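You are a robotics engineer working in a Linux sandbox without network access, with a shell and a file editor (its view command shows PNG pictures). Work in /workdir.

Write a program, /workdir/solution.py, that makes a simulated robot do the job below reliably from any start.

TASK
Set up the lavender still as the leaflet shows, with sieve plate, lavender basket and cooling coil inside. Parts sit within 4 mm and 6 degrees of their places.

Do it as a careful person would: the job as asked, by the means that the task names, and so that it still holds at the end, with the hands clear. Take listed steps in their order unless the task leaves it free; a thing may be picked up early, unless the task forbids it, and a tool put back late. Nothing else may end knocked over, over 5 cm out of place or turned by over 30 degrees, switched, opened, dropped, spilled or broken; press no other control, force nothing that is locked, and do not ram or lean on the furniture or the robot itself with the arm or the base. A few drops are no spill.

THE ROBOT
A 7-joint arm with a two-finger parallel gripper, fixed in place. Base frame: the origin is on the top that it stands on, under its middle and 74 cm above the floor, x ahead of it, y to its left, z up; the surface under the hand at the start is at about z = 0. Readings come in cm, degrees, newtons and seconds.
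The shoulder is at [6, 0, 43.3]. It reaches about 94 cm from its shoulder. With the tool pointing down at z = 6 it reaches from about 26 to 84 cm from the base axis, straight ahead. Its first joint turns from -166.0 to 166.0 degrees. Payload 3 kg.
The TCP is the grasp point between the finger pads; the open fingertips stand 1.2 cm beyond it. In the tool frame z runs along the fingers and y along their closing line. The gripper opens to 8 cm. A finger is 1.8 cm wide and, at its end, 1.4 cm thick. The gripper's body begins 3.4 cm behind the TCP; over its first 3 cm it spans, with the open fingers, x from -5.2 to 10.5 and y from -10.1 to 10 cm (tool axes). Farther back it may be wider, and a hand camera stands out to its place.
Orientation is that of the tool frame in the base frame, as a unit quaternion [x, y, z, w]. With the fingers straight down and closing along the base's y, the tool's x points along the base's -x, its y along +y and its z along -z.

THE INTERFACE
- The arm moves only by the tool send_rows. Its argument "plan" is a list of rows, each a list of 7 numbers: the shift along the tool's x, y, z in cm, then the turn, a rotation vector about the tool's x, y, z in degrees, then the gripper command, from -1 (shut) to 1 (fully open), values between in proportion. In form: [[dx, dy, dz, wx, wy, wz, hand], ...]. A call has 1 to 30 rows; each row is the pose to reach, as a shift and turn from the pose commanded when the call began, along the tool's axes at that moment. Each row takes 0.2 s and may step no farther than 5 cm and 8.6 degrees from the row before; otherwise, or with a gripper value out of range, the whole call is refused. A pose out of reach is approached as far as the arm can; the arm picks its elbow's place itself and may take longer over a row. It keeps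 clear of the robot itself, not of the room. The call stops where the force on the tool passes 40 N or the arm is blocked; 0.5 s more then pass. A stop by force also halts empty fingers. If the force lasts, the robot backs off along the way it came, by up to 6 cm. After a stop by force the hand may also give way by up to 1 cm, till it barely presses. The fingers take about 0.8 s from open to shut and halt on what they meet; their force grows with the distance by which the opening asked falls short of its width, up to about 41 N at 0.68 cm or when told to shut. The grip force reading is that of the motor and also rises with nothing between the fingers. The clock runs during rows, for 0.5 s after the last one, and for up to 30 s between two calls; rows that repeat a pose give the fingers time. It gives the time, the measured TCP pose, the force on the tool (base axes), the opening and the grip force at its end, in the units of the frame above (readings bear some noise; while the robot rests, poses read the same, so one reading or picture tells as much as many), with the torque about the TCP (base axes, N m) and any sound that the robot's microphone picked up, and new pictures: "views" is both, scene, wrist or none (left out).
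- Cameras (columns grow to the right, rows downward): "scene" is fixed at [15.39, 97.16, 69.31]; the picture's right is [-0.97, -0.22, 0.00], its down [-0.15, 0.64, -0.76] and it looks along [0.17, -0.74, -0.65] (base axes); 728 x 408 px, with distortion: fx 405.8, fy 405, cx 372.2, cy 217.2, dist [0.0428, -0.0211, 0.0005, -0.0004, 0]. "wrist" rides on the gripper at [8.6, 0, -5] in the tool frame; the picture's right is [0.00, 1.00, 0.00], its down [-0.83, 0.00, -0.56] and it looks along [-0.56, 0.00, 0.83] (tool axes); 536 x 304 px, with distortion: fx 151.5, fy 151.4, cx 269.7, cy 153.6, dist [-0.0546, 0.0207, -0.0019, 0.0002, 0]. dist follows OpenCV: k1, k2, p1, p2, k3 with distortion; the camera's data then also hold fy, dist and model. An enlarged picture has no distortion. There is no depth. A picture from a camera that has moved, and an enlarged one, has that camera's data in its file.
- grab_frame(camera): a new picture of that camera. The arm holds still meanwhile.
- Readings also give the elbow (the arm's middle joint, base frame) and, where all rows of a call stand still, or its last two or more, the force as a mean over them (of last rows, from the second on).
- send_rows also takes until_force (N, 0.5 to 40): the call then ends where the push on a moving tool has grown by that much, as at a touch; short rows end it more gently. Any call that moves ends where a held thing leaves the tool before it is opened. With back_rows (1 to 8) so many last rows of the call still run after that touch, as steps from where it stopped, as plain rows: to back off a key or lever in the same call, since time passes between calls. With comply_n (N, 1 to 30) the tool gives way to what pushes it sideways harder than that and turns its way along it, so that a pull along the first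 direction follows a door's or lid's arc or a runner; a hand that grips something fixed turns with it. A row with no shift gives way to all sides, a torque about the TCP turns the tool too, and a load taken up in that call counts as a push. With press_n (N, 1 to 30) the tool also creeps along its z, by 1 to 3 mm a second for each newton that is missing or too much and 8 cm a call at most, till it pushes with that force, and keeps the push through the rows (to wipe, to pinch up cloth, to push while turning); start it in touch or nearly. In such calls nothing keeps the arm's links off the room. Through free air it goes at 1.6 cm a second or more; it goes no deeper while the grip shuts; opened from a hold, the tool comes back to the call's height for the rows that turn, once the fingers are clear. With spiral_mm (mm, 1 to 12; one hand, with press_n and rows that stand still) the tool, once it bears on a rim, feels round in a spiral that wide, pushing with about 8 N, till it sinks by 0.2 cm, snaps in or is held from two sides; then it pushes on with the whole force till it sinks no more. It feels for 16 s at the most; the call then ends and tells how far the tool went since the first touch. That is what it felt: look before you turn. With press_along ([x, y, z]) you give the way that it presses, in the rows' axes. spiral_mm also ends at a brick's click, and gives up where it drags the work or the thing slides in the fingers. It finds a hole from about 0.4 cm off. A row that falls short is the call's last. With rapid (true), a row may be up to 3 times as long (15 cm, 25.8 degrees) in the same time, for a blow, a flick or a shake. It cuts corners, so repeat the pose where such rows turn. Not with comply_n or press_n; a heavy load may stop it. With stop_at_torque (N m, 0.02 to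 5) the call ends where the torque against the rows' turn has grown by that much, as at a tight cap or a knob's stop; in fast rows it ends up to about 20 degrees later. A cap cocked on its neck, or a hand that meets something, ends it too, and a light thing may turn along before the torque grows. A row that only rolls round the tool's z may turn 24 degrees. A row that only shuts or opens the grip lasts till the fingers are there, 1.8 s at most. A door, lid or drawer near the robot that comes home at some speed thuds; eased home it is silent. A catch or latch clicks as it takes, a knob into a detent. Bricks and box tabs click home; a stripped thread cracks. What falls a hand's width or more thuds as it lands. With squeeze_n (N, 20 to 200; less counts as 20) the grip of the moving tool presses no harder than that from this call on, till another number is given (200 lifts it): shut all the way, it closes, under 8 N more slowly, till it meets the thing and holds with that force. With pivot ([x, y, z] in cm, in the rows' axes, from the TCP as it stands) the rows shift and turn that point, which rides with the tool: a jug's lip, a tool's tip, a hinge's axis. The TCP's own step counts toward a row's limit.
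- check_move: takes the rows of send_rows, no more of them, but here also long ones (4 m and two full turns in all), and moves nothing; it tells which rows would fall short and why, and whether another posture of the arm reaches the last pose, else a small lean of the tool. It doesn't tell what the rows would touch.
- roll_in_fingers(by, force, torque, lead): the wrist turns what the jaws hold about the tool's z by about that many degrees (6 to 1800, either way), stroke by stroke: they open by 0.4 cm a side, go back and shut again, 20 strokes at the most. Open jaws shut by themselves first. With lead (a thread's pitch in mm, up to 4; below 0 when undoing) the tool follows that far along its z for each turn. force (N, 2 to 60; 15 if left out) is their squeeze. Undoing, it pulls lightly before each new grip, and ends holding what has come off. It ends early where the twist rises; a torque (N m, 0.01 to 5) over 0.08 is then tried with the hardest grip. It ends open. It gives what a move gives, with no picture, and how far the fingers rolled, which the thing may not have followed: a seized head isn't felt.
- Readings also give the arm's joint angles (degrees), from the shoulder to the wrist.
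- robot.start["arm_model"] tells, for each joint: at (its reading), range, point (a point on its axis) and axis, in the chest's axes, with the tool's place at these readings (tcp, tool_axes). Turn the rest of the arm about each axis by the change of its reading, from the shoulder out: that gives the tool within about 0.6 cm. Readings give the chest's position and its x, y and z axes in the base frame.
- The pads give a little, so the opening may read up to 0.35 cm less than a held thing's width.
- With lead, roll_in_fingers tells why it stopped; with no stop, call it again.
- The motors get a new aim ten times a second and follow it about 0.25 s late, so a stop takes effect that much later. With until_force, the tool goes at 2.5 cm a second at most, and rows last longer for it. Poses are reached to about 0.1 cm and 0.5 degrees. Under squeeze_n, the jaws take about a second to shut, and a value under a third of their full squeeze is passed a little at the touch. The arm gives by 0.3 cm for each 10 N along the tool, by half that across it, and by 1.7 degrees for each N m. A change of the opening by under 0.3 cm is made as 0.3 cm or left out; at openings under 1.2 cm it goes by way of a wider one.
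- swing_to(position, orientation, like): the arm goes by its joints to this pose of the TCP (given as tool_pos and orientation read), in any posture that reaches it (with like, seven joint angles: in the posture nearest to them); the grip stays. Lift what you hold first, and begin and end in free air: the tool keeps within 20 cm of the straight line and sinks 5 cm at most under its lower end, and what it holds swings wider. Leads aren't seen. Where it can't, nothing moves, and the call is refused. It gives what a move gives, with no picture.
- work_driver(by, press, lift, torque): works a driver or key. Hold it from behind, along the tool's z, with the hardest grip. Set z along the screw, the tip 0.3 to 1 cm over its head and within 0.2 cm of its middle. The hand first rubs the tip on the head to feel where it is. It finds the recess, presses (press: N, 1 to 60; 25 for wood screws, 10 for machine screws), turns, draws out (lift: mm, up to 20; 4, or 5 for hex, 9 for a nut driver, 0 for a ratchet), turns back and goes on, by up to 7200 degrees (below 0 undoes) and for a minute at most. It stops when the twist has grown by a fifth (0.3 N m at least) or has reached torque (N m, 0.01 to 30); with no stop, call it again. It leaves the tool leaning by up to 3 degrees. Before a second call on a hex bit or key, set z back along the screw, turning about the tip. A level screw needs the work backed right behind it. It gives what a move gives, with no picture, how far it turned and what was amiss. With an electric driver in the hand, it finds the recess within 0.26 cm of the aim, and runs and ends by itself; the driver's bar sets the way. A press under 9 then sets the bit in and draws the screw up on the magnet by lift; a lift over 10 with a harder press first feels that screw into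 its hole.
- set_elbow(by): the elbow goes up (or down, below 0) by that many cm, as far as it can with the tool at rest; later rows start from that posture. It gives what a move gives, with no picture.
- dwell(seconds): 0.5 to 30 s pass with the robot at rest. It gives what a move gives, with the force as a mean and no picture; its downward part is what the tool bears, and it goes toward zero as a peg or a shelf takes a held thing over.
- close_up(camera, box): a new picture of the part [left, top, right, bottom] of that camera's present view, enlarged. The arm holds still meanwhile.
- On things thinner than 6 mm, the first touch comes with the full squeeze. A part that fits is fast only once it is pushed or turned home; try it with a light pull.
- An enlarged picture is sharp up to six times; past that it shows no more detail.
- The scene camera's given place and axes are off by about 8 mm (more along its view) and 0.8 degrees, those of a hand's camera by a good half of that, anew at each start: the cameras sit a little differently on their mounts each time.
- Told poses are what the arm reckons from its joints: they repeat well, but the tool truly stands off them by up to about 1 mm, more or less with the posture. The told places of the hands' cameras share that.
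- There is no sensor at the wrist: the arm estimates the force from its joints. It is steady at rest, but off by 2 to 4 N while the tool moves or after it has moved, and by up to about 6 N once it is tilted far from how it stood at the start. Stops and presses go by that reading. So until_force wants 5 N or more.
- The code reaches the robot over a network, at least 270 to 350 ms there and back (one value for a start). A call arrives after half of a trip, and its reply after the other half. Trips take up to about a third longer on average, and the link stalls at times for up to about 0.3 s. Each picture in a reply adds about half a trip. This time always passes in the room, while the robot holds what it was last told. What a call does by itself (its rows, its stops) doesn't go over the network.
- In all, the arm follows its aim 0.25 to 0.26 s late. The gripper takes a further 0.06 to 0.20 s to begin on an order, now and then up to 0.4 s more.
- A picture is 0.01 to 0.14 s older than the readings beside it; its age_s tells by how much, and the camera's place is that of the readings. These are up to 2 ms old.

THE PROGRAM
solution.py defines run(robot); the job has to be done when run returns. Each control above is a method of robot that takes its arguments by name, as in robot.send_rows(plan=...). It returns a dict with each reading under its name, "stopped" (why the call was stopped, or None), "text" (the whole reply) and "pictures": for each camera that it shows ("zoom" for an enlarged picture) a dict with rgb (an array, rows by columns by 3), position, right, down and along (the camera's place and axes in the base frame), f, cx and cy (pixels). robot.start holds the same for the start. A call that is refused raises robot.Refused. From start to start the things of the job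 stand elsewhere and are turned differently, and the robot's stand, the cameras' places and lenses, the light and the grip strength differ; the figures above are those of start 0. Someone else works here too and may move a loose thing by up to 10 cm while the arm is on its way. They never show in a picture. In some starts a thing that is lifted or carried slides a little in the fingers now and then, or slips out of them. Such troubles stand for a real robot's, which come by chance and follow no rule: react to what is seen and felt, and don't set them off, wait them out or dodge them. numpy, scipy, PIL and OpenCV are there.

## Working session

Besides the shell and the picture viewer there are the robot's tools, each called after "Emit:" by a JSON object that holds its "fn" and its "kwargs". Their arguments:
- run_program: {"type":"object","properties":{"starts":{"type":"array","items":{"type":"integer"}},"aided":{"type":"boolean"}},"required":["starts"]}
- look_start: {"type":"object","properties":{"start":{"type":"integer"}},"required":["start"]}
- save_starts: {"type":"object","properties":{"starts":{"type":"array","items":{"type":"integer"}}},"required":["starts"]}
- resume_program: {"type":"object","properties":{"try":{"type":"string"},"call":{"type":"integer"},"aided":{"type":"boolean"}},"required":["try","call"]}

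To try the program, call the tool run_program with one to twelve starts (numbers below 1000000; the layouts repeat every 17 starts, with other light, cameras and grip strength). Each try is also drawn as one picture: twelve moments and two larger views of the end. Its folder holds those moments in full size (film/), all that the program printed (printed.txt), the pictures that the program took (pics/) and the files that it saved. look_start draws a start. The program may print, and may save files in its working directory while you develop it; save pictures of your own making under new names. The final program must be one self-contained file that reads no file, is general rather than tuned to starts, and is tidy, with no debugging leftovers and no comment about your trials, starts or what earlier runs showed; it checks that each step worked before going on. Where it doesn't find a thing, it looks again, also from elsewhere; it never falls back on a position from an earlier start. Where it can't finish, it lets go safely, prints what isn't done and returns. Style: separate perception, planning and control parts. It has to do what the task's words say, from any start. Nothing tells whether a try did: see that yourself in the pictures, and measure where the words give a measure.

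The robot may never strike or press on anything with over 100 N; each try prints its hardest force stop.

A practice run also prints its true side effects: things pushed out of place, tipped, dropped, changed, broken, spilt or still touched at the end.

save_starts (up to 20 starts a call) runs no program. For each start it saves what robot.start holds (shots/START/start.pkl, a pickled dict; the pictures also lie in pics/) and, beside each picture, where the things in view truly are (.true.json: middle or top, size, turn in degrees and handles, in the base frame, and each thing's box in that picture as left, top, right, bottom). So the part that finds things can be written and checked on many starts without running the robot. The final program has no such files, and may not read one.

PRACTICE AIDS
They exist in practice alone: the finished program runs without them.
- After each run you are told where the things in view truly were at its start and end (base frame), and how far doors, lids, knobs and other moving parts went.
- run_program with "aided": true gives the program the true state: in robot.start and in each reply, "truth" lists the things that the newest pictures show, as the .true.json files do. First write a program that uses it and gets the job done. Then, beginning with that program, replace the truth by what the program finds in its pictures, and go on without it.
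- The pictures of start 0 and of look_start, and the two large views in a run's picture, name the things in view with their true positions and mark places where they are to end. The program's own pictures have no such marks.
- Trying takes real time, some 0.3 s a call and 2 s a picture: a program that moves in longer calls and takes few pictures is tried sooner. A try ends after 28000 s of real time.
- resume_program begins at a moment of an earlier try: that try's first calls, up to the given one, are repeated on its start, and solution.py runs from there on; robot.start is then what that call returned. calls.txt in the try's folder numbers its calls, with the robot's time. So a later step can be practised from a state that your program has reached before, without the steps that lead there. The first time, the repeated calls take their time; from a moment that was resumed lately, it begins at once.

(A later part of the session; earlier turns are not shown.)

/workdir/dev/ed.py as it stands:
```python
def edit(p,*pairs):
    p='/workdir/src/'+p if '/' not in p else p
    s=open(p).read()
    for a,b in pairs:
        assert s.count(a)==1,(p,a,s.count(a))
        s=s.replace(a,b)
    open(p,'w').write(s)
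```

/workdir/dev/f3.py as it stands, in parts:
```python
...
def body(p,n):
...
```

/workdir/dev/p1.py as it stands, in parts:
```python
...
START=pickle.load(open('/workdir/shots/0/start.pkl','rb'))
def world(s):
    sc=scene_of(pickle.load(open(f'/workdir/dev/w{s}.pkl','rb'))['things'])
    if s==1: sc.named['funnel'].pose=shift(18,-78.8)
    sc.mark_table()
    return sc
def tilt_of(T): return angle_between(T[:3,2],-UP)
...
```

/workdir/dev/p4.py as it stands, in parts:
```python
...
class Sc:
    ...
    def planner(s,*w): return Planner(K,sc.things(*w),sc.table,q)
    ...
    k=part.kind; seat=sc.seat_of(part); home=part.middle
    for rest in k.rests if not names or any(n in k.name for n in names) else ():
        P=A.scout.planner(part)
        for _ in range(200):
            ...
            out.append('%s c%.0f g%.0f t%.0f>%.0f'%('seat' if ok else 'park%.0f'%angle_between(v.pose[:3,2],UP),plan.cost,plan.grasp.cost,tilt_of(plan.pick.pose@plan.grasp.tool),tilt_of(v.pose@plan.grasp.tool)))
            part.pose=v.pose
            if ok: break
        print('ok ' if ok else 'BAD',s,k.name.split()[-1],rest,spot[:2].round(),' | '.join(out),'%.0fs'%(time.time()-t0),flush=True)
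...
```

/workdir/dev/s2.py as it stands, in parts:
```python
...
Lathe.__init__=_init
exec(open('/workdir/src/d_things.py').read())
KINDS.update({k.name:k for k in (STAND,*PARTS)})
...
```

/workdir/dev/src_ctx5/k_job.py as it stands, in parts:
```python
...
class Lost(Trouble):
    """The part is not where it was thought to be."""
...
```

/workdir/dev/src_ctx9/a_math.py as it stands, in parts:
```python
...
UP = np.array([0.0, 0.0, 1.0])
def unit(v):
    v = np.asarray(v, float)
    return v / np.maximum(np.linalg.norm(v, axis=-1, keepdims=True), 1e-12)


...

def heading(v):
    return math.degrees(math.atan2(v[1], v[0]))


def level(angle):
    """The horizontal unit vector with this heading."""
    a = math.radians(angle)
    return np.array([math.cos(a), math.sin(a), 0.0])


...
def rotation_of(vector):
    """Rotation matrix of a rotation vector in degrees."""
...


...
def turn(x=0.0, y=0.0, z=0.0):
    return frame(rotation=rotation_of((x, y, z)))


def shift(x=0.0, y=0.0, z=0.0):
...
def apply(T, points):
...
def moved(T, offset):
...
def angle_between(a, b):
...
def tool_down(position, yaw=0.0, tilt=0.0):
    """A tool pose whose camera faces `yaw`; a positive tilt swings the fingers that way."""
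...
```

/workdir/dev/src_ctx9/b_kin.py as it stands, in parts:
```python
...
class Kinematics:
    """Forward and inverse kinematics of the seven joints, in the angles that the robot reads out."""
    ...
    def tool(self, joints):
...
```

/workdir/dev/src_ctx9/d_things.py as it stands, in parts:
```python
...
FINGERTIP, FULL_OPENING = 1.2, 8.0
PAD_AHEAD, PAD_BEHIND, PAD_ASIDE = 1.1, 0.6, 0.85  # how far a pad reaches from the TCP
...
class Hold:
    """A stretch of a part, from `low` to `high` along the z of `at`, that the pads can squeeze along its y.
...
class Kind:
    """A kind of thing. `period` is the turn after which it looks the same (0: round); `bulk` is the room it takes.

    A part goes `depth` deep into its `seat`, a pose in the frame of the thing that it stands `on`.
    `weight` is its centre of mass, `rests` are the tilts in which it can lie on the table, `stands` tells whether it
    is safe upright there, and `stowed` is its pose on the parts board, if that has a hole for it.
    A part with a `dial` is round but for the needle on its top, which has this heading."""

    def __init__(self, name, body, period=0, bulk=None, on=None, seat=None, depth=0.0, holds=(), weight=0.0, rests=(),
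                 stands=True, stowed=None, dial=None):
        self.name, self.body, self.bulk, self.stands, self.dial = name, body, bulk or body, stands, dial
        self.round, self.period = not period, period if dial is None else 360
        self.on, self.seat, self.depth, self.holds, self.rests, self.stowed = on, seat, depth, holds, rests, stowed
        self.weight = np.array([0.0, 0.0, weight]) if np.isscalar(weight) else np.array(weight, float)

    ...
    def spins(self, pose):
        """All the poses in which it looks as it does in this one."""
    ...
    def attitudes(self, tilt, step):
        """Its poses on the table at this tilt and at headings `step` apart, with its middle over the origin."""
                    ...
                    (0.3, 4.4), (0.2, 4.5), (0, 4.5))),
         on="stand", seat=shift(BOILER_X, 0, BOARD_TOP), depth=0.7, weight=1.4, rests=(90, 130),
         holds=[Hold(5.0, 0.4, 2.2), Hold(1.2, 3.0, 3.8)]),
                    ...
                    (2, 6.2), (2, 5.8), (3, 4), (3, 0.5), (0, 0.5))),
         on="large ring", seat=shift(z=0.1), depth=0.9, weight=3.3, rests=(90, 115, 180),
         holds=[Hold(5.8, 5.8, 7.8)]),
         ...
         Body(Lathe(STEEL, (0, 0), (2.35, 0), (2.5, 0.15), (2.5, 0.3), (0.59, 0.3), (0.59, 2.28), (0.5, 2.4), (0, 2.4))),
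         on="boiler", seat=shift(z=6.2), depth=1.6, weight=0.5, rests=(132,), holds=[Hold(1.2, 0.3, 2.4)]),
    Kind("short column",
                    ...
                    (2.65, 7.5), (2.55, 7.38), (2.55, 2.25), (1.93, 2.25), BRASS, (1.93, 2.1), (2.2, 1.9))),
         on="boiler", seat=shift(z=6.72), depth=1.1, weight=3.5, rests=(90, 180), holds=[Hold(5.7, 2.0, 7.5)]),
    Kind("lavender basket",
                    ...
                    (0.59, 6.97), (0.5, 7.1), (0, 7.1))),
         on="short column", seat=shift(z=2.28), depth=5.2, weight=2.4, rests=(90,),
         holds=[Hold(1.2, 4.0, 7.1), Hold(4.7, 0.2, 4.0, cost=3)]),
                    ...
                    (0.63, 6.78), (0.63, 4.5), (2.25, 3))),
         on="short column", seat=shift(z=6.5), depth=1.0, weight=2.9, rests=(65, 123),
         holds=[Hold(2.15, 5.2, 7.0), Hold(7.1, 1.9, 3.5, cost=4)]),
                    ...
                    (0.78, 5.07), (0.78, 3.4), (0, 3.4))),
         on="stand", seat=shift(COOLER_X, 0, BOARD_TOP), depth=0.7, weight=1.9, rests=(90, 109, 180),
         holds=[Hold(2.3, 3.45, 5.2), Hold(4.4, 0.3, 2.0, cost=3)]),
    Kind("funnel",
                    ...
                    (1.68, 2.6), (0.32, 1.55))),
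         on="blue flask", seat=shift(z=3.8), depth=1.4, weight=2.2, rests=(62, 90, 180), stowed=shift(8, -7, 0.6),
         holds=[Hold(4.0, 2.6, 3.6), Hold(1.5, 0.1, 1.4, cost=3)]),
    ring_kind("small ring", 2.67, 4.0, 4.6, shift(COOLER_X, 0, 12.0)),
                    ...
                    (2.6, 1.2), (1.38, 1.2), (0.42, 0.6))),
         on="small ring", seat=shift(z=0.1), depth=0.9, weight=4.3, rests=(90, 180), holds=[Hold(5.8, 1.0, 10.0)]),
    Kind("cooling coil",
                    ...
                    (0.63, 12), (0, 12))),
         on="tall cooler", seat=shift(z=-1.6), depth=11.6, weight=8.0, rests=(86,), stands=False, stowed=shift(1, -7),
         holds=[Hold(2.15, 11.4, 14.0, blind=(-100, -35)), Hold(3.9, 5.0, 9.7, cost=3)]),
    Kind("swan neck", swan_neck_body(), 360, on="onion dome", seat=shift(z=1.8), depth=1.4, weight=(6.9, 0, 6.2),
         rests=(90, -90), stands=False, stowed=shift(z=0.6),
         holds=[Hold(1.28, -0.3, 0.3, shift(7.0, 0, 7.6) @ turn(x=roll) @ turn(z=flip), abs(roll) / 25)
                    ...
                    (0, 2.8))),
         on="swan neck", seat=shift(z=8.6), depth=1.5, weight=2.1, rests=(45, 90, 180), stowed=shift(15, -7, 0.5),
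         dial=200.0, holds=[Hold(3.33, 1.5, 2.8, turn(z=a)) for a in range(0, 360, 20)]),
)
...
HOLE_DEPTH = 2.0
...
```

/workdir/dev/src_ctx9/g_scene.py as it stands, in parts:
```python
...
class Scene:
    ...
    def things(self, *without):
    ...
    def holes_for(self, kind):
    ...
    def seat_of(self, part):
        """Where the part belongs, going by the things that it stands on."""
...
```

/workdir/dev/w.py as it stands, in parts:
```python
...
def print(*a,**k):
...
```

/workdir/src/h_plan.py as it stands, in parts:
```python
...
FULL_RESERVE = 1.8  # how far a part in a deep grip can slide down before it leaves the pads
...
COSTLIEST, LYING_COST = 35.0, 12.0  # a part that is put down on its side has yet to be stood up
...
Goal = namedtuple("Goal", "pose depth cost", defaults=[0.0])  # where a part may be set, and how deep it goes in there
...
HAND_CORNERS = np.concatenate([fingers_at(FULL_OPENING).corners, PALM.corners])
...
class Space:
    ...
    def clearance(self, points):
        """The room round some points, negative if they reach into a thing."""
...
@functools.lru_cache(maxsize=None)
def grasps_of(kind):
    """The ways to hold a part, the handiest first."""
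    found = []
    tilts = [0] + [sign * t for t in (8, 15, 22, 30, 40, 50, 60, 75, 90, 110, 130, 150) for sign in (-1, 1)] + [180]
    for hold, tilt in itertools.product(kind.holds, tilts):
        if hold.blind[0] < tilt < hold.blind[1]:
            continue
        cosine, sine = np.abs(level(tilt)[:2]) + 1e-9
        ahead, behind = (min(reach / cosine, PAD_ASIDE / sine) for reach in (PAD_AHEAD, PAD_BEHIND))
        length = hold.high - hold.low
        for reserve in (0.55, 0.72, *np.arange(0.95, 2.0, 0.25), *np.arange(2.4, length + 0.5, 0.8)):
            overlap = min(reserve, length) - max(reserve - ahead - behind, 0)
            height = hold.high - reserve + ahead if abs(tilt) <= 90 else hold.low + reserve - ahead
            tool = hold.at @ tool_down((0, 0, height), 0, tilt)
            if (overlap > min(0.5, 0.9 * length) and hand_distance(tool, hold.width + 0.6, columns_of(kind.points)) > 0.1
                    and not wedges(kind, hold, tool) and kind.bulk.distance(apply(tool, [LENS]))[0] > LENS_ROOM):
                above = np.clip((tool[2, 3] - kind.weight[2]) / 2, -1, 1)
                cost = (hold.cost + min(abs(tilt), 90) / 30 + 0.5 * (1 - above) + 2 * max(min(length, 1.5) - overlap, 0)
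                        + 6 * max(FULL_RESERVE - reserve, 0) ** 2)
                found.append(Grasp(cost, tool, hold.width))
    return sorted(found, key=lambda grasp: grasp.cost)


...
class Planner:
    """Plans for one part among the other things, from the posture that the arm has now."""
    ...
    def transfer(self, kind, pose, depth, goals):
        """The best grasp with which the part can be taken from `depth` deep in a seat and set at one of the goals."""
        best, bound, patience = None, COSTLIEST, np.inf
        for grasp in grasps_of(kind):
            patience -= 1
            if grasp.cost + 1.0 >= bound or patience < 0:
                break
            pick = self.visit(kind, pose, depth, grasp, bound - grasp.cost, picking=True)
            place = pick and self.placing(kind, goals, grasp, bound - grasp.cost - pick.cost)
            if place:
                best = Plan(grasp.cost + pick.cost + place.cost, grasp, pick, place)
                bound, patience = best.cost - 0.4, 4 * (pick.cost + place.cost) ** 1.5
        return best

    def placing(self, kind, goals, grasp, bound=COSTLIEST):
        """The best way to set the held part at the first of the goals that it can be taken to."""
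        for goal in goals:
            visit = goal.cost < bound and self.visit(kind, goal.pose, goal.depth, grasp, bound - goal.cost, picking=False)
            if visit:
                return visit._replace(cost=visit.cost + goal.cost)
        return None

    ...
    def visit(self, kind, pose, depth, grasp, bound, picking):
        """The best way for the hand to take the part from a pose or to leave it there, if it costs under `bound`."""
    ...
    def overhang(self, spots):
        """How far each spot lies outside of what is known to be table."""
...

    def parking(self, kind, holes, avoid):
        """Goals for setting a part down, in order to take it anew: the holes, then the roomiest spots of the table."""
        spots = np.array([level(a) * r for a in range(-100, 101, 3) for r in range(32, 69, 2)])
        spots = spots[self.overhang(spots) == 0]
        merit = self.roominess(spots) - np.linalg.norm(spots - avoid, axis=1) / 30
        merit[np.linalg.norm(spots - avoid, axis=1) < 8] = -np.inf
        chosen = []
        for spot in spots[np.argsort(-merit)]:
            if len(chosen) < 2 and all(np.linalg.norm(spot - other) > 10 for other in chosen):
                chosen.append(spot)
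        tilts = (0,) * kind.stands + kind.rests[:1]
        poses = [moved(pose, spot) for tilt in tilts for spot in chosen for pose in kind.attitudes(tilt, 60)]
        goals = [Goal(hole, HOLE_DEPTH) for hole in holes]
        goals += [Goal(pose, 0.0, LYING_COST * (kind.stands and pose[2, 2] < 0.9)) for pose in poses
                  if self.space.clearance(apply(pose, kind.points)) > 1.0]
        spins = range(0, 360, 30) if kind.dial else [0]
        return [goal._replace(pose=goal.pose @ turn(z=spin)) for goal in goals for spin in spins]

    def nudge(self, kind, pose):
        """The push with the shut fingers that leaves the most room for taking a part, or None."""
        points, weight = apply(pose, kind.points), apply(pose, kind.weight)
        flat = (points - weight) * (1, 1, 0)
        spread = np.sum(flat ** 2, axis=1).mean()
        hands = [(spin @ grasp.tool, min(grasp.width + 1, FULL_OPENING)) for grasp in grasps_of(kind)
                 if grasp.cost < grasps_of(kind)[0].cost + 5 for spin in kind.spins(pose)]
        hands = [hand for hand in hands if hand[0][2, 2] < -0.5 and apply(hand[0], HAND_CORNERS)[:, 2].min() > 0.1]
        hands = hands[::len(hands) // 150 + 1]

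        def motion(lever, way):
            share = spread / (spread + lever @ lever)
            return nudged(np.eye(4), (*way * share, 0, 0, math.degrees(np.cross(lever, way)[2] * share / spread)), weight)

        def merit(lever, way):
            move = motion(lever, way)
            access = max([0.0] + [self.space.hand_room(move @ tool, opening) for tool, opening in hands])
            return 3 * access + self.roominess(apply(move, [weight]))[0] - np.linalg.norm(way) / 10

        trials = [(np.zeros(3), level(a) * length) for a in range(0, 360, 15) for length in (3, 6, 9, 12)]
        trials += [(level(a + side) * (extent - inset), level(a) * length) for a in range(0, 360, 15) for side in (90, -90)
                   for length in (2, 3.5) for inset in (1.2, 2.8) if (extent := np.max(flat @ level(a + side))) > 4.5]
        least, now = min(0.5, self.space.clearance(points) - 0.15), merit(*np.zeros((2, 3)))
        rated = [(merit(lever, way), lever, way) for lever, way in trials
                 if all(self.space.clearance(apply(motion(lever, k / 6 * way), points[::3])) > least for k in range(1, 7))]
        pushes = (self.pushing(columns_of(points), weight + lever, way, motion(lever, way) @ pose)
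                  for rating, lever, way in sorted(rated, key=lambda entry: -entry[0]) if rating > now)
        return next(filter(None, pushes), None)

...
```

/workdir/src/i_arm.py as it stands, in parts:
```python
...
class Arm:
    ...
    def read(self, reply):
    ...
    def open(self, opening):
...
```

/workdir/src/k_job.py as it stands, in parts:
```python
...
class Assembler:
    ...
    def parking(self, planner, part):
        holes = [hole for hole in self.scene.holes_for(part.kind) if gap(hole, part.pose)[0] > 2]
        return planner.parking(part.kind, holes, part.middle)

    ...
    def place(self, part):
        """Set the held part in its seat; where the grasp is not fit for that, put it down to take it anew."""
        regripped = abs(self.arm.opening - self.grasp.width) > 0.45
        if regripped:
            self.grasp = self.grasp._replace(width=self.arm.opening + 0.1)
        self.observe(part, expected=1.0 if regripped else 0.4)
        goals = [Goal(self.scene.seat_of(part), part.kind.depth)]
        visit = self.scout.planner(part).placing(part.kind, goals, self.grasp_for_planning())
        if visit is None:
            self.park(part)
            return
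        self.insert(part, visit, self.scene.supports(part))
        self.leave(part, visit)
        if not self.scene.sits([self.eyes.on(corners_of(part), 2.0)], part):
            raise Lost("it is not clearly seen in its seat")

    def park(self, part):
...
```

```bash
cd /workdir/dev && python3 - <<'E'
from ed import edit
edit('d_things.py',
('''    `weight` is its centre of mass, `rests` are the tilts in which it can lie on the table, `stands` tells whether it
    is safe upright there, and `stowed` is its pose on the parts board, if that has a hole for it.
''','''    `weight` is its centre of mass, `rests` are the tilts in which it can lie on the table, `downs` those in which it
    may be let go there, the most upright first, and `stowed` is its pose on the parts board, if that has a hole for it.
'''),
('''                 stands=True, stowed=None, dial=None):
        self.name, self.body, self.bulk, self.stands, self.dial = name, body, bulk or body, stands, dial
''','''                 downs=(0,), stowed=None, dial=None):
        self.name, self.body, self.bulk, self.downs, self.dial = name, body, bulk or body, downs, dial
'''),
('depth=0.7, weight=1.4, rests=(90, 130),','depth=0.7, weight=1.4, rests=(90, 130), downs=(0, 25, 90),'),
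('depth=0.9, weight=3.3, rests=(90, 115, 180),','depth=0.9, weight=3.3, rests=(90, 115, 180), downs=(0, 15, 90),'),
('depth=1.6, weight=0.5, rests=(132,), holds=','depth=1.6, weight=0.5, rests=(132,), downs=(0, 30, 55),\n         holds='),
('depth=1.1, weight=3.5, rests=(90, 180), holds=','depth=1.1, weight=3.5, rests=(90, 180), downs=(0, 90),\n         holds='),
('depth=5.2, weight=2.4, rests=(90,),','depth=5.2, weight=2.4, rests=(90,), downs=(0, 90),'),
('depth=1.0, weight=2.9, rests=(65, 123),','depth=1.0, weight=2.9, rests=(65, 123), downs=(0, 65),'),
('depth=0.7, weight=1.9, rests=(90, 109, 180),','depth=0.7, weight=1.9, rests=(90, 109, 180),\n         downs=(0, 15, 90),'),
('''downs=(0, 15, 90),
         holds=[Hold(2.3''','''downs=(0, 15, 90), holds=[Hold(2.3'''),
('''rests=(62, 90, 180), stowed=shift(8, -7, 0.6),
         holds=''','''rests=(62, 90, 180), downs=(0, 62, 85, 105),
         stowed=shift(8, -7, 0.6), holds='''),
('depth=0.9, weight=4.3, rests=(90, 180), holds=','depth=0.9, weight=4.3, rests=(90, 180), downs=(0, 90),\n         holds='),
('rests=(86,), stands=False,','rests=(86,), downs=(86,),'),
('rests=(90, -90), stands=False,','rests=(90, -90), downs=(90, -90),'),
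('''rests=(45, 90, 180), stowed=shift(15, -7, 0.5),
         dial=200.0, holds=[Hold(3.33, 1.5, 2.8, turn(z=a)) for a in range(0, 360, 20)]),''',
'''rests=(45, 90, 180), downs=(0, 45, 70, 100),
         stowed=shift(15, -7, 0.5), dial=200.0,
         holds=[Hold(3.33, 1.5, 2.8, turn(z=a)) for a in range(0, 360, 20)]
         + [Hold(0.6, 0.1, 1.5, turn(z=a), 3) for a in range(0, 360, 45)]),'''))
edit('h_plan.py',
('''def grasps_of(kind):
    """The ways to hold a part, the handiest first."""
''','''def grasps_of(kind, fallen=False):
    """The ways to hold a part, the handiest first. A thin piece of a fallen part may be taken with the fingertips."""
'''),
('''    for hold, tilt in itertools.product(kind.holds, tilts):
        if hold.blind[0] < tilt < hold.blind[1]:
            continue
        cosine, sine = np.abs(level(tilt)[:2]) + 1e-9
        ahead, behind = (min(reach / cosine, PAD_ASIDE / sine) for reach in (PAD_AHEAD, PAD_BEHIND))
''','''    for hold, tilt, back in itertools.product(kind.holds, tilts, (0.0, 0.4, 0.75)):
        if hold.blind[0] < tilt < hold.blind[1] or back and not (fallen and hold.width < 2.0 and 30 <= abs(tilt) <= 150):
            continue
        cosine, sine = np.abs(level(tilt)[:2]) + 1e-9
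        ahead, behind = (min(reach / cosine, PAD_ASIDE / sine) for reach in (PAD_AHEAD - back, PAD_BEHIND + back))
'''),
('''            tool = hold.at @ tool_down((0, 0, height), 0, tilt)
''','''            tool = hold.at @ tool_down((0, 0, height), 0, tilt) @ shift(z=-back)
'''),
('''                        + 6 * max(FULL_RESERVE - reserve, 0) ** 2)''','''                        + 6 * max(FULL_RESERVE - reserve, 0) ** 2 + 6 * back ** 2)'''),
('''        for grasp in grasps_of(kind):
            patience -= 1''','''        for grasp in grasps_of(kind, tilt_of(pose) > 20):
            patience -= 1'''),
('''    def parking(self, kind, holes, avoid):
        """Goals for setting a part down, in order to take it anew: the holes, then the roomiest spots of the table."""
        spots = np.array([level(a) * r for a in range(-100, 101, 3) for r in range(32, 69, 2)])
        spots = spots[self.overhang(spots) == 0]
''','''    def parking(self, kind, holes, found, rounds):
        """Goals for setting a part down, in order to take it anew: the holes, then the roomiest spots of the table.

        The more upright, the better; the more `rounds` it has been parked, the worse to leave it tilted as it was `found`."""
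        spots = np.array([level(a) * r for a in range(-100, 101, 3) for r in range(32, 69, 2)])
        spots, avoid = spots[self.overhang(spots) == 0], apply(found, kind.body.middle)
'''),
('''        tilts = (0,) * kind.stands + kind.rests[:1]
        poses = [moved(pose, spot) for tilt in tilts for spot in chosen for pose in kind.attitudes(tilt, 60)]
        goals = [Goal(hole, HOLE_DEPTH) for hole in holes]
        goals += [Goal(pose, 0.0, LYING_COST * (kind.stands and pose[2, 2] < 0.9)) for pose in poses
                  if self.space.clearance(apply(pose, kind.points)) > 1.0]
''','''        goals = [Goal(hole, HOLE_DEPTH) for hole in holes]
        for tilt, spot in itertools.product(kind.downs, chosen):
            cost = LYING_COST * ((abs(tilt) - kind.downs[0]) / 90 + rounds * (abs(tilt) > max(tilt_of(found) - 20, 0)))
            poses = [moved(pose, spot) for pose in kind.attitudes(tilt, 60)]
            goals += [Goal(pose, 0.0, cost) for pose in poses if self.space.clearance(apply(pose, kind.points)) > 1.0]
'''),
('''        hands = [(spin @ grasp.tool, min(grasp.width + 1, FULL_OPENING)) for grasp in grasps_of(kind)
                 if grasp.cost < grasps_of(kind)[0].cost + 5 for spin in kind.spins(pose)]
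''','''        grasps = grasps_of(kind, tilt_of(pose) > 20)
        hands = [(spin @ grasp.tool, min(grasp.width + 1, FULL_OPENING)) for grasp in grasps
                 if grasp.cost < grasps[0].cost + 8 for spin in kind.spins(pose)]
'''))
edit('k_job.py',
('''        return planner.parking(part.kind, holes, part.middle)''','''        return planner.parking(part.kind, holes, part.pose, self.parked.count(part))'''),
('''            self.park(part)
            return
        self.insert''','''            self.park(part)
            if tilt_of(part.pose) > 8:
                raise Lost("it had to be put down tilted, and may have settled otherwise")
            return
        self.insert'''))
s=open('/workdir/src/a_math.py').read(); print(s[s.index('def heading'):][:600])
E
grep -n "tilt_of" *.py | cut -c1-90 | head -20
```

```text
def heading(v):
    return math.degrees(math.atan2(v[1], v[0]))


def level(angle):
    """The horizontal unit vector with this heading."""
    a = math.radians(angle)
    return np.array([math.cos(a), math.sin(a), 0.0])


def frame(position=(0, 0, 0), rotation=None):
    T = np.eye(4)
    T[:3, 3] = position
    if rotation is not None:
        T[:3, :3] = rotation
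    return T


def rotation_of(vector):
    """Rotation matrix of a rotation vector in degrees."""
    return cv2.Rodrigues(np.radians(np.asarray(vector, float)))[0]


def vector_of(rotation):
    return Rotation.from_matrix(rotati
p1.py:8:def tilt_of(T): return angle_between(T[:3,2],-UP)
p1.py:22:            push=P.nudge(k,part.pose); out.append(k.name+' NOPLAN %.0f+%.0fs %s'%
p1.py:30:        if tag or not a or not b or plan.pick.cost+plan.place.cost>9 or time.time
p2.py:18:        print('%.2f c%.1f'%(r,g.cost),g.tool[:3,3],'gt%.0f'%tilt_of(g.tool),'t%.0
p3.py:9:    print('c%.1f'%g.cost,g.tool[:3,3],'t%.0f'%tilt_of(g.tool),'yaw%.0f'%heading(T[
p4.py:28:            out.append('%s c%.0f g%.0f t%.0f>%.0f'%('seat' if ok else 'park%.0f'%
sol_run28.py:2462:def tilt_of(T): return angle_between(T[:3,2],-UP)
sol_run28.py:2463:def on_plan(a,p,dt,part): log(' NOPLAN','%.0fs'%dt) if p is None else lo
sol_run28.py:2465:hook(Planner,'nudge',lambda p,r,dt,*a: log(' NUDGE',r and (r.tool[:3,3],
sol_run28.py:2466:hook(Assembler,'insert',None,lambda a,part,v,s: log(' insert' if s else 
w.py:62:def tilt_of(T): return angle_between(T[:3,2],-UP)
w.py:63:def on_plan(a,p,dt,part): log(' NOPLAN','%.0fs'%dt) if p is None else log(' plan',
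w.py:65:hook(Planner,'nudge',lambda p,r,dt,*a: log(' NUDGE',r and (r.tool[:3,3],r.way,tilt
w.py:66:hook(Assembler,'insert',None,lambda a,part,v,s: log(' insert' if s else ' PARK',pa
```

```bash
cd /workdir/dev && sed -i 's/tilt_of(/lean_of(/g' ../src/*.py && python3 - <<'E'
from ed import edit
edit('a_math.py',('def frame(position','''def lean_of(pose):
    """How far the z of a pose is from the upright."""
    return angle_between(pose[:3, 2], UP)


def frame(position'''))
edit('/workdir/dev/p4.py',('''            part.pose=v.pose
''','''            part.pose=v.pose; t=lean_of(v.pose)
            if not ok and t>1 and k.downs[0]==0:
                r=max([0]+[r for r in k.rests if r<=t+1])
                if k.name=='funnel': r=min(r,62)
                if abs(r-t)>1:
                    P=frame((0,0,0),rotation_of(unit(np.cross(UP,v.pose[:3,2]))*(r-t))@v.pose[:3,:3]); m=apply(v.pose,k.body.middle)-apply(P,k.body.middle)
                    part.pose=moved(P,[m[0],m[1],-apply(P,k.body.corners)[:,2].min()])
'''),("if not names or any(n in k.name for n in names) else ():","if not names or any(n in k.name for n in names) else ():\n        if (k.name,rest) in (('boiler',180),('funnel',90)): continue"))
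E
(OMP_NUM_THREADS=1 timeout 570 python3 p4.py 5 0 burner plate funnel neck thermo flask > /tmp/a.txt 2>&1 & OMP_NUM_THREADS=1 timeout 570 python3 p4.py 4 1 burner plate funnel neck thermo flask > /tmp/b.txt 2>&1; wait; cat /tmp/a.txt /tmp/b.txt)
```

```text
ok  5 burner 90 [79. 19.] park90 c19 g4 t0>0 | seat c18 g11 t51>40 14s
ok  5 burner 130 [68. 15.] park90 c18 g4 t8>40 | park25 c8 g3 t31>36 | seat c7 g1 t0>0 22s
BAD 5 plate 132 [45. 26.] nudge | NOWAY 11s
ok  5 flask 90 [ -0. -16.] nudge | nudge | nudge | park15 c12 g3 t0>75 | seat c7 g0 t8>8 69s
BAD 5 flask 109 [15. -9.] NOWAY 16s
BAD 5 flask 180 [ 19. -23.] NOWAY 11s
ok  5 funnel 62 [ 38. -25.] park0 c8 g4 t9>60 | seat c8 g1 t15>15 11s
ok  5 funnel 180 [ 38. -25.] park105 c30 g12 t30>45 | seat c16 g11 t33>30 64s
ok  5 neck 90 [56. -6.] seat c14 g8 t0>90 6s
BAD 5 neck -90 [ 38. -33.] park90 c9 g8 t0>0 | park90 c21 g8 t0>0 | park90 c33 g8 t0>0 | nudge | NOWAY 63s
ok  5 thermometer 45 [ 39. -31.] seat c4 g2 t8>40 2s
ok  5 thermometer 90 [ 39. -27.] park100 c23 g7 t0>10 | park70 c22 g8 t0>20 | seat c4 g2 t8>40 28s
ok  5 thermometer 180 [ 21. -45.] park100 c33 g12 t30>50 | park70 c23 g8 t0>20 | seat c10 g2 t8>40 22s
ok  4 burner 90 [31. 13.] park25 c12 g3 t30>35 | seat c6 g1 t0>0 19s
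ok  4 burner 130 [34.  9.] park90 c20 g4 t15>40 | park25 c10 g3 t31>36 | seat c6 g1 t0>0 24s
ok  4 plate 132 [26. 46.] park55 c28 g7 t42>35 | seat c7 g0 t0>0 8s
ok  4 flask 90 [ 18. -41.] park0 c5 g2 t50>40 | seat c7 g0 t8>8 10s
ok  4 flask 109 [ 19. -50.] park90 c21 g7 t9>20 | park0 c5 g2 t50>40 | seat c7 g0 t8>8 22s
ok  4 flask 180 [ 13. -38.] park90 c23 g8 t70>20 | park0 c5 g2 t50>40 | seat c7 g0 t8>8 29s
ok  4 funnel 62 [ 30. -22.] seat c7 g1 t47>15 3s
ok  4 funnel 180 [ 30. -34.] park105 c29 g13 t50>26 | seat c6 g1 t47>15 18s
ok  4 neck 90 [ 55. -23.] nudge | nudge | park90 c16 g11 t8>8 | seat c12 g7 t0>90 29s
ok  4 neck -90 [ 25. -27.] seat c13 g7 t0>90 3s
ok  4 thermometer 45 [ 57. -21.] seat c18 g9 t16>30 9s
ok  4 thermometer 90 [ 49. -28.] park70 c22 g8 t0>20 | seat c4 g2 t8>40 10s
ok  4 thermometer 180 [ 48. -33.] park100 c35 g12 t30>50 | seat c15 g3 t30>60 23s
```

```bash
cd /workdir/dev && cat > t2.py <<'E'
from p1 import *
K=Kinematics(START); q=np.array(START['joint angles'],float); sc=world(5)
for p in sc.parts[:12]: p.pose=sc.seat_of(p)
part=sc.named['swan neck']; k=part.kind; P=Planner(K,sc.things(part),sc.table,q)
for tilt in (90,-90):
  pose=moved(k.attitudes(tilt,400)[0],(50,15,0)); print('axis z',apply(pose,(0,0,9))[2],apply(pose,(7,0,7.6))[2])
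  for g in grasps_of(k,True):
    T=pose@g.tool
    if g.width>1.5 and T[2,2]<-.3 and apply(T,HAND_CORNERS)[:,2].min()>-.1:
        pick=P.visit(k,pose,0,g,30,True); seat=P.placing(k,[Goal(sc.seat_of(part),k.depth)],g); hole=P.placing(k,[Goal(h,2) for h in sc.holes_for(k)],g)
        print('c%.1f'%g.cost,g.tool[:3,3],'t%.0f'%tilt_of(T),'low %.2f'%apply(T,HAND_CORNERS)[:,2].min(),[v and round(v.cost,1) for v in (pick,seat,hole)])
print([(round(tilt_of(g.tool)),round(g.cost)) for g in grasps_of(k,True) if g.width>1.5])
E
OMP_NUM_THREADS=1 python3 t2.py | sed 's/np.float64//g' | cut -c1-900
```

```text
axis z 1.0000000000000004 1.0000000000000004
c6.5 [0.   0.39 9.38] t15 low -0.01 [None, (0.7), None]
c7.0 [0.   0.4  9.25] t0 low 0.20 [None, (0.8), None]
c7.0 [0.   0.38 9.16] t20 low -0.06 [None, None, None]
c7.0 [-0.    0.38  9.41] t20 low -0.06 [None, None, None]
c7.0 [0.   0.38 9.41] t20 low -0.06 [None, None, None]
c7.3 [-0.    0.39  9.63] t15 low -0.01 [None, (1.1), None]
c7.3 [0.   0.39 9.63] t15 low -0.01 [None, (0.7), None]
c7.8 [-0.   0.4  9.5] t0 low 0.20 [(6.4), (1.2), None]
c7.8 [0.  0.4 9.5] t0 low 0.20 [None, (0.8), None]
c8.5 [-0.    0.48  9.68] t50 low 0.02 [None, (0.9), None]
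c8.9 [-0.    0.57  9.68] t40 low 0.08 [None, (4.0), None]
c8.9 [0.   0.72 9.47] t15 low 0.33 [None, (0.7), None]
c9.2 [-0.    0.65  9.72] t30 low 0.16 [None, (1.0), None]
c9.2 [-0.    0.39  9.88] t15 low -0.01 [None, (1.1), None]
c9.2 [0.   0.39 9.88] t15 low -0.01 [None, (0.7), None]
c9.4 [0.   0.75 9.25] t0 low 0.55 [None, (0.8), None]
c9.4 [0.   0.7  9.04] t20 low 0.27 [(5.0), None, None]
c9.5 [-0.    0.7   9.29] t20 low 0.27 [None, None, None]
c9.5 [0.   0.7  9.29] t20 low 0.27 [(5.8), None, None]
c9.7 [-0.    0.72  9.72] t15 low 0.33 [None, (1.1), None]
c9.7 [0.   0.72 9.72] t15 low 0.33 [None, (0.7), None]
c9.7 [-0.    0.4   9.75] t0 low 0.20 [None, (1.2), None]
c9.7 [0.   0.4  9.75] t0 low 0.20 [None, (0.8), None]
c10.2 [-0.    0.75  9.5 ] t0 low 0.55 [(5.7), (1.2), None]
c10.2 [0.   0.75 9.5 ] t0 low 0.55 [None, (0.8), None]
c10.5 [-0.    0.48  9.93] t50 low 0.02 [None, (0.9), None]
c10.8 [-0.    0.57  9.93] t40 low 0.08 [None, (5.1), None]
c11.1 [-0.    0.65  9.97] t30 low 0.16 [None, (1.0), None]
c11.1 [0.   0.65 9.97] t30 low 0.16 [None, (0.6), None]
c11.6 [-0.    0.72  9.97] t15 low 0.33 [None, (1.1), None]
c11.6 [0.   0.72 9.97] t15 low 0.33 [None, (0.7), None]
c11.9 [-0.    0.39 10.13] t15 low -0.01 [None, (1.1), None]
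c11.9 [ 0.    0.39 10.13] t15 low -0.01 [None, (0.7), None]
c12.1 [-0.    0.75  9.75] t0 low 0.55 [None, (1.2), None]
c12.1 [0.   0.75 9.75] t0 low 0.55 [None, (0.8), None]
c12.4 [-0.   0.4 10. ] t0 low 0.20 [None, (1.2), None]
c12.4 [ 0.   0.4 10. ] t0 low 0.20 [None, (0.8), None]
c13.1 [-0.    0.48 10.18] t50 low 0.02 [None, (0.9), None]
c13.5 [-0.    0.57 10.18] t40 low 0.08 [None, (4.5), None]
c13.8 [-0.    0.65 10.22] t30 low 0.16 [None, (1.0), None]
c13.8 [ 0.    0.65 10.22] t30 low 0.16 [None, (0.6), None]
c14.3 [-0.    0.72 10.22] t15 low 0.33 [None, (1.1), None]
c14.3 [ 0.    0.72 10.22] t15 low 0.33 [None, (0.7), None]
c14.8 [-0.    0.75 10.  ] t0 low 0.55 [None, (1.2), None]
c14.8 [ 0.    0.75 10.  ] t0 low 0.55 [None, (0.8), None]
c15.0 [-0.    0.39 10.36] t15 low -0.01 [None, (1.1), None]
c15.0 [ 0.    0.39 10.36] t15 low -0.01 [None, (0.7), None]
c15.5 [-0.    0.4  10.23] t0 low 0.20 [None, (1.2), None]
c15.5 [ 0.    0.4  10.23] t0 low 0.20 [None, (0.8), None]
c16.3 [-0.    0.48 10.41] t50 low 0.02 [None, (0.9), None]
c16.6 [-0.    0.57 10.41] t40 low 0.08 [None, (3.2), None]
c16.9 [-0.    0.65 10.45] t30 low 0.16 [None, (1.0), None]
c16.9 [ 0.    0.65 10.45] t30 low 0.16 [None, (0.6), None]
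c17.4 [-0.    0.72 10.45] t15 low 0.33 [None, (1.1), None]
c17.4 [ 0.    0.72 10.45] t15 low 0.33 [None, (0.7), None]
c17.7 [-0.    0.39 10.53] t15 low -0.01 [None, (1.1), None]
c17.7 [ 0.    0.39 10.53] t15 low -0.01 [None, (0.7), None]
c17.9 [-0.    0.75 10.23] t0 low 0.55 [None, (1.2), None]
c17.9 [ 0.    0.75 10.23] t0 low 0.55 [None, (0.8), None]
c18.2 [-0.   0.4 10.4] t0 low 0.20 [None, (1.2), None]
c18.2 [ 0.   0.4 10.4] t0 low 0.20 [None, (0.8), None]
c19.0 [-0.    0.48 10.58] t50 low 0.02 [None, (0.8), None]
c19.3 [-0.    0.57 10.58] t40 low 0.08 [None, (2.5), None]
c19.6 [-0.    0.65 10.62] t30 low 0.16 [None, (1.0), None]
c19.6 [ 0.    0.65 10.62] t30 low 0.16 [None, (0.6), None]
c20.1 [-0.    0.72 10.62] t15 low 0.33 [None, (1.1), None]
c20.1 [ 0.    0.72 10.62] t15 low 0.33 [None, (0.7), None]
c20.6 [-0.    0.75 10.4 ] t0 low 0.55 [None, (1.2), None]
c20.6 [ 0.    0.75 10.4 ] t0 low 0.55 [None, (0.8), None]
axis z 1.0000000000000004 1.0000000000000004
c6.5 [ 0.   -0.39  9.38] t15 low -0.01 [None, None, None]
c7.0 [ 0.   -0.4   9.25] t0 low 0.20 [(6.3), None, None]
c7.0 [ 0.   -0.38  9.16] t20 low -0.06 [None, None, None]
c7.0 [ 0.   -0.38  9.41] t20 low -0.06 [None, None, None]
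c7.0 [-0.   -0.38  9.41] t20 low -0.06 [None, None, None]
c7.3 [ 0.   -0.39  9.63] t15 low -0.01 [None, None, None]
c7.3 [-0.   -0.39  9.63] t15 low -0.01 [None, None, None]
c7.8 [ 0.  -0.4  9.5] t0 low 0.20 [(5.3), None, None]
c7.8 [-0.  -0.4  9.5] t0 low 0.20 [(1.5), None, None]
c8.5 [-0.   -0.48  9.68] t50 low 0.02 [None, (8.6), None]
c8.9 [-0.   -0.57  9.68] t40 low 0.08 [None, (6.6), None]
c8.9 [ 0.   -0.72  9.47] t15 low 0.33 [(4.0), None, None]
c9.2 [-0.   -0.65  9.72] t30 low 0.16 [(1.0), (7.9), None]
c9.2 [ 0.   -0.39  9.88] t15 low -0.01 [None, None, None]
c9.2 [-0.   -0.39  9.88] t15 low -0.01 [None, None, None]
c9.4 [ 0.   -0.75  9.25] t0 low 0.55 [(2.1), None, None]
c9.4 [ 0.   -0.7   9.04] t20 low 0.27 [(2.4), None, None]
c9.5 [ 0.   -0.7   9.29] t20 low 0.27 [(2.4), None, None]
c9.5 [-0.   -0.7   9.29] t20 low 0.27 [(2.4), None, None]
c9.7 [ 0.   -0.72  9.72] t15 low 0.33 [(5.1), None, None]
c9.7 [-0.   -0.72  9.72] t15 low 0.33 [(1.2), None, None]
c9.7 [ 0.   -0.4   9.75] t0 low 0.20 [(5.2), None, None]
c9.7 [-0.   -0.4   9.75] t0 low 0.20 [(1.5), None, None]
c10.2 [ 0.   -0.75  9.5 ] t0 low 0.55 [(2.1), None, None]
c10.2 [-0.   -0.75  9.5 ] t0 low 0.55 [(1.3), None, None]
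c10.5 [-0.   -0.48  9.93] t50 low 0.02 [None, (8.8), None]
c10.8 [-0.   -0.57  9.93] t40 low 0.08 [None, (6.7), None]
c11.1 [ 0.   -0.65  9.97] t30 low 0.16 [(4.7), (7.1), None]
c11.1 [-0.   -0.65  9.97] t30 low 0.16 [(1.0), (7.7), None]
c11.6 [ 0.   -0.72  9.97] t15 low 0.33 [(5.0), None, None]
c11.6 [-0.   -0.72  9.97] t15 low 0.33 [(1.2), None, None]
c11.9 [ 0.   -0.39 10.13] t15 low -0.01 [None, None, None]
c11.9 [-0.   -0.39 10.13] t15 low -0.01 [None, None, None]
c12.1 [ 0.   -0.75  9.75] t0 low 0.55 [(5.3), None, None]
c12.1 [-0.   -0.75  9.75] t0 low 0.55 [(1.4), None, None]
c12.4 [ 0.  -0.4 10. ] t0 low 0.20 [(5.0), None, None]
c12.4 [-0.  -0.4 10. ] t0 low 0.20 [(1.5), None, None]
c13.1 [-0.   -0.48 10.18] t50 low 0.02 [None, (9.0), None]
c13.5 [-0.   -0.57 10.18] t40 low 0.08 [None, (6.8), None]
c13.8 [ 0.   -0.65 10.22] t30 low 0.16 [(4.7), (7.0), None]
c13.8 [-0.   -0.65 10.22] t30 low 0.16 [(1.0), (7.6), None]
c14.3 [ 0.   -0.72 10.22] t15 low 0.33 [(5.0), None, None]
c14.3 [-0.   -0.72 10.22] t15 low 0.33 [(1.2), None, None]
c14.8 [ 0.   -0.75 10.  ] t0 low 0.55 [(5.5), None, None]
c14.8 [-0.   -0.75 10.  ] t0 low 0.55 [(1.4), None, None]
c15.0 [ 0.   -0.39 10.36] t15 low -0.01 [None, None, None]
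c15.0 [-0.   -0.39 10.36] t15 low -0.01 [None, None, None]
c15.5 [ 0.   -0.4  10.23] t0 low 0.20 [(5.2), None, None]
c15.5 [-0.   -0.4  10.23] t0 low 0.20 [(1.4), None, None]
c16.3 [-0.   -0.48 10.41] t50 low 0.02 [None, (9.2), None]
c16.6 [-0.   -0.57 10.41] t40 low 0.08 [None, (6.9), None]
c16.9 [ 0.   -0.65 10.45] t30 low 0.16 [(5.6), (6.9), None]
c16.9 [-0.   -0.65 10.45] t30 low 0.16 [(1.0), (7.5), None]
c17.4 [ 0.   -0.72 10.45] t15 low 0.33 [(5.0), None, None]
c17.4 [-0.   -0.72 10.45] t15 low 0.33 [(1.2), None, None]
c17.7 [ 0.   -0.39 10.53] t15 low -0.01 [None, None, None]
c17.7 [-0.   -0.39 10.53] t15 low -0.01 [None, None, None]
c17.9 [ 0.   -0.75 10.23] t0 low 0.55 [(5.3), None, None]
c17.9 [-0.   -0.75 10.23] t0 low 0.55 [(1.4), None, None]
c18.2 [ 0.  -0.4 10.4] t0 low 0.20 [(5.0), None, None]
c18.2 [-0.  -0.4 10.4] t0 low 0.20 [(1.4), None, None]
c19.0 [-0.   -0.48 10.58] t50 low 0.02 [None, (9.4), None]
c19.3 [-0.   -0.57 10.58] t40 low 0.08 [None, (7.0), None]
c19.6 [ 0.   -0.65 10.62] t30 low 0.16 [(5.6), (6.9), None]
c19.6 [-0.   -0.65 10.62] t30 low 0.16 [(1.0), (7.4), None]
c20.1 [ 0.   -0.72 10.62] t15 low 0.33 [(5.0), None, None]
c20.1 [-0.   -0.72 10.62] t15 low 0.33 [(1.2), None, None]
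c20.6 [ 0.   -0.75 10.4 ] t0 low 0.55 [(5.2), None, None]
c20.6 [-0.   -0.75 10.4 ] t0 low 0.55 [(1.4), None, None]
[(0, 4), (0, 4), (8, 4), (8, 4), (8, 4), (8, 4), (15, 4), (15, 4), (15, 4), (15, 4), (22, 5), (22, 5), (22, 5), (22, 5), (30, 5), (30, 5), (30, 5), (30, 5), (40, 5), (40, 5), (40, 5), (40, 5), (50, 6), (50, 6), (50, 6), (50, 6), (75, 6), (75, 6), (0, 6), (0, 6), (30, 6), (30, 6), (30, 6), (30, 6), (60, 6), (60, 6), (60, 6), (60, 6), (60, 6), (60, 6), (8, 6), (8, 6), (8, 6), (8, 6), (90, 6), (90, 6), (110, 6), (110, 6), (110, 6), (110, 6), (40, 6), (40, 6), (40, 6), (40, 6), (15, 6), (15, 6), (15, 6), (15, 6), (75, 6), (75, 6), (75, 6), (75, 6), (50, 6), (50, 6), (50, 6), (50, 6), (22, 6), (22, 6), (22, 6), (22, 6), (75, 7), (75, 7), (30, 7), (30, 7), (30, 7), (30, 7), (60, 7), (60, 7), (60, 7), (60, 7), (90, 7), (90, 7), (90, 7), (90, 7), (90, 7), (110, 7), (90, 7), (110, 7), (110, 7), (110, 7), (110, 7), (110, 7), (40, 7), (40, 7), (40, 7), (40, 7), (75, 7), (75, 7), (75, 7), (75, 7), (
```

```bash
cd /workdir/dev && python3 - <<'E'
from ed import edit
edit('h_plan.py',
('''        best, bound, patience = None, COSTLIEST, np.inf
''','''        best, bound, patience = None, COSTLIEST + max([0] + [goal.cost for goal in goals]), np.inf
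'''),
('''    def placing(self, kind, goals, grasp, bound=COSTLIEST):''','''    def placing(self, kind, goals, grasp, bound=np.inf):'''),
('''            visit = goal.cost < bound and self.visit(kind, goal.pose, goal.depth, grasp, bound - goal.cost, picking=False)
''','''            allowed = min(bound - goal.cost, COSTLIEST)
            visit = allowed > 0 and self.visit(kind, goal.pose, goal.depth, grasp, allowed, picking=False)
'''),
('''            pick = self.visit(kind, pose, depth, grasp, bound - grasp.cost, picking=True)''','''            pick = self.visit(kind, pose, depth, grasp, min(bound - grasp.cost, COSTLIEST), picking=True)'''),
('''            poses = [moved(pose, spot) for pose in kind.attitudes(tilt, 60)]
''','''            poses = [moved(turn(z=heading(spot) + 130 * rounds) @ pose, spot) for pose in kind.attitudes(tilt, 60)]
'''))
E
cat > /tmp/j.sh <<'E'
cd /workdir/dev; for a in "$@"; do OMP_NUM_THREADS=1 python3 p4.py $a $((a+7)) neck coil plate; done
E
(timeout 570 bash /tmp/j.sh 5 0 2 8 10 12 14 > /tmp/a.txt 2>&1 & timeout 570 bash /tmp/j.sh 1 3 6 7 9 11 13 > /tmp/b.txt 2>&1; wait; cat /tmp/a.txt /tmp/b.txt)
```

```text
BAD 5 plate 132 [43. 11.] nudge | NOWAY 12s
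ok  5 coil 86 [ 43. -19.] seat c5 g2 t36>50 4s
ok  5 neck 90 [ 43. -31.] park90 c10 g8 t8>8 | seat c12 g9 t30>60 6s
ok  5 neck -90 [ 15. -47.] park90 c16 g9 t20>20 | seat c20 g9 t30>60 7s
ok  0 plate 132 [15. 30.] park55 c19 g7 t42>35 | seat c9 g2 t40>40 10s
ok  0 coil 86 [49. -1.] seat c4 g1 t47>40 2s
ok  0 neck 90 [ 48. -10.] park90 c18 g11 t15>15 | seat c16 g9 t30>60 7s
BAD 0 neck -90 [44. -1.] park90 c11 g8 t0>0 | park90 c21 g8 t8>8 | park90 c34 g8 t0>0 | park90 c46 g8 t0>0 | park90 c57 g8 t0>0 | park90 c70 g8 t0>0 63s
ok  2 plate 132 [20. 49.] park55 c19 g7 t42>36 | seat c8 g0 t8>8 10s
ok  2 coil 86 [46.  8.] seat c4 g1 t46>40 1s
ok  2 neck 90 [46. 15.] park90 c9 g8 t0>0 | seat c11 g7 t0>90 12s
ok  2 neck -90 [47.  8.] park90 c9 g8 t0>0 | park90 c21 g8 t0>0 | seat c14 g8 t0>90 8s
BAD 8 plate 132 [59.  7.] nudge | NOWAY 12s
ok  8 coil 86 [ 15. -30.] seat c5 g1 t47>40 1s
ok  8 neck 90 [ 29. -41.] park90 c12 g9 t20>20 | seat c10 g8 t0>90 5s
ok  8 neck -90 [ 41. -22.] park90 c15 g8 t0>0 | park90 c21 g8 t0>0 | park0 c12 g7 t0>90 | seat c5 g2 t21>21 47s
ok  10 plate 132 [18. 23.] nudge | park55 c19 g7 t42>36 | seat c8 g0 t8>8 15s
ok  10 coil 86 [38. -8.] seat c10 g3 t4>90 2s
ok  10 neck 90 [39. -8.] park90 c13 g8 t8>8 | seat c16 g9 t0>90 11s
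ok  10 neck -90 [42. -6.] seat c15 g8 t0>90 3s
BAD 12 plate 132 [40. 38.] nudge | nudge | nudge | NOWAY 24s
ok  12 coil 86 [51.  3.] park86 c7 g6 t4>4 | seat c6 g3 t11>90 6s
ok  12 neck 90 [40. 14.] park90 c18 g9 t20>20 | seat c10 g8 t0>90 6s
ok  12 neck -90 [36.  4.] park90 c13 g9 t20>20 | seat c15 g8 t0>90 8s
BAD 14 plate 132 [13. 27.] NOWAY 28s
ok  14 coil 86 [51. 14.] seat c6 g3 t11>75 1s
ok  14 neck 90 [45. 10.] park90 c10 g8 t0>0 | seat c16 g8 t0>90 7s
BAD 14 neck -90 [47.  5.] park90 c9 g8 t0>0 | park90 c21 g8 t0>0 | park90 c34 g8 t0>0 | park90 c45 g8 t0>0 | park90 c57 g8 t0>0 | park90 c69 g8 t0>0 73s
ok  1 plate 132 [ 10. -31.] park55 c19 g7 t42>36 | seat c9 g0 t8>8 9s
ok  1 coil 86 [ 53. -54.] park86 c11 g7 t24>24 | seat c7 g2 t28>60 6s
ok  1 neck 90 [ 43. -34.] park90 c9 g8 t0>0 | seat c12 g7 t0>90 7s
ok  1 neck -90 [ 44. -46.] nudge | seat c12 g8 t0>90 28s
BAD 3 plate 132 [33. 49.] NOWAY 6s
ok  3 coil 86 [ 55. -10.] seat c7 g2 t28>60 2s
ok  3 neck 90 [43. 18.] seat c10 g8 t0>90 7s
BAD 3 neck -90 [15. 13.] NOWAY 25s
BAD 6 plate 132 [15. 46.] nudge | NOWAY 12s
ok  6 coil 86 [57. 12.] seat c8 g2 t37>50 2s
ok  6 neck 90 [ 28. -20.] park90 c12 g8 t8>8 | seat c12 g9 t15>75 20s
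ok  6 neck -90 [50. -0.] park90 c9 g8 t0>0 | park90 c21 g8 t0>0 | park0 c15 g9 t15>75 | seat c6 g5 t22>22 30s
ok  7 plate 132 [33.  9.] park55 c22 g7 t42>35 | seat c9 g2 t40>40 13s
ok  7 coil 86 [ 31. -31.] seat c26 g3 t15>75 6s
ok  7 neck 90 [ 32. -39.] park90 c11 g8 t0>0 | seat c12 g9 t30>60 6s
ok  7 neck -90 [ 21. -33.] park90 c12 g8 t0>0 | park90 c21 g8 t0>0 | park90 c34 g8 t0>0 | park0 c12 g7 t0>90 | seat c6 g4 t8>8 29s
ok  9 plate 132 [32. 17.] nudge | park55 c19 g7 t42>36 | seat c9 g2 t40>40 19s
ok  9 coil 86 [ 32. -32.] seat c11 g3 t11>90 20s
ok  9 neck 90 [ 37. -29.] park90 c9 g8 t0>0 | seat c15 g8 t0>90 8s
ok  9 neck -90 [ 24. -50.] nudge | park90 c15 g11 t0>0 | park0 c20 g9 t15>75 | seat c8 g2 t21>21 40s
BAD 11 plate 132 [15. 29.] nudge | NOWAY 11s
ok  11 coil 86 [43.  2.] seat c10 g2 t46>40 11s
ok  11 neck 90 [ 29. -23.] park90 c10 g8 t0>0 | seat c19 g7 t0>90 8s
ok  11 neck -90 [ 42. -11.] park90 c13 g9 t20>20 | park90 c21 g8 t0>0 | park0 c18 g9 t15>75 | seat c7 g4 t8>8 35s
ok  13 plate 132 [44.  8.] park55 c19 g7 t42>36 | seat c9 g2 t40>40 12s
ok  13 coil 86 [ 34. -31.] seat c6 g2 t26>60 3s
ok  13 neck 90 [ 31. -32.] park90 c15 g8 t0>0 | seat c17 g9 t30>60 21s
ok  13 neck -90 [ 36. -34.] park90 c9 g8 t0>0 | park0 c16 g8 t0>90 | seat c7 g2 t21>21 26s
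```

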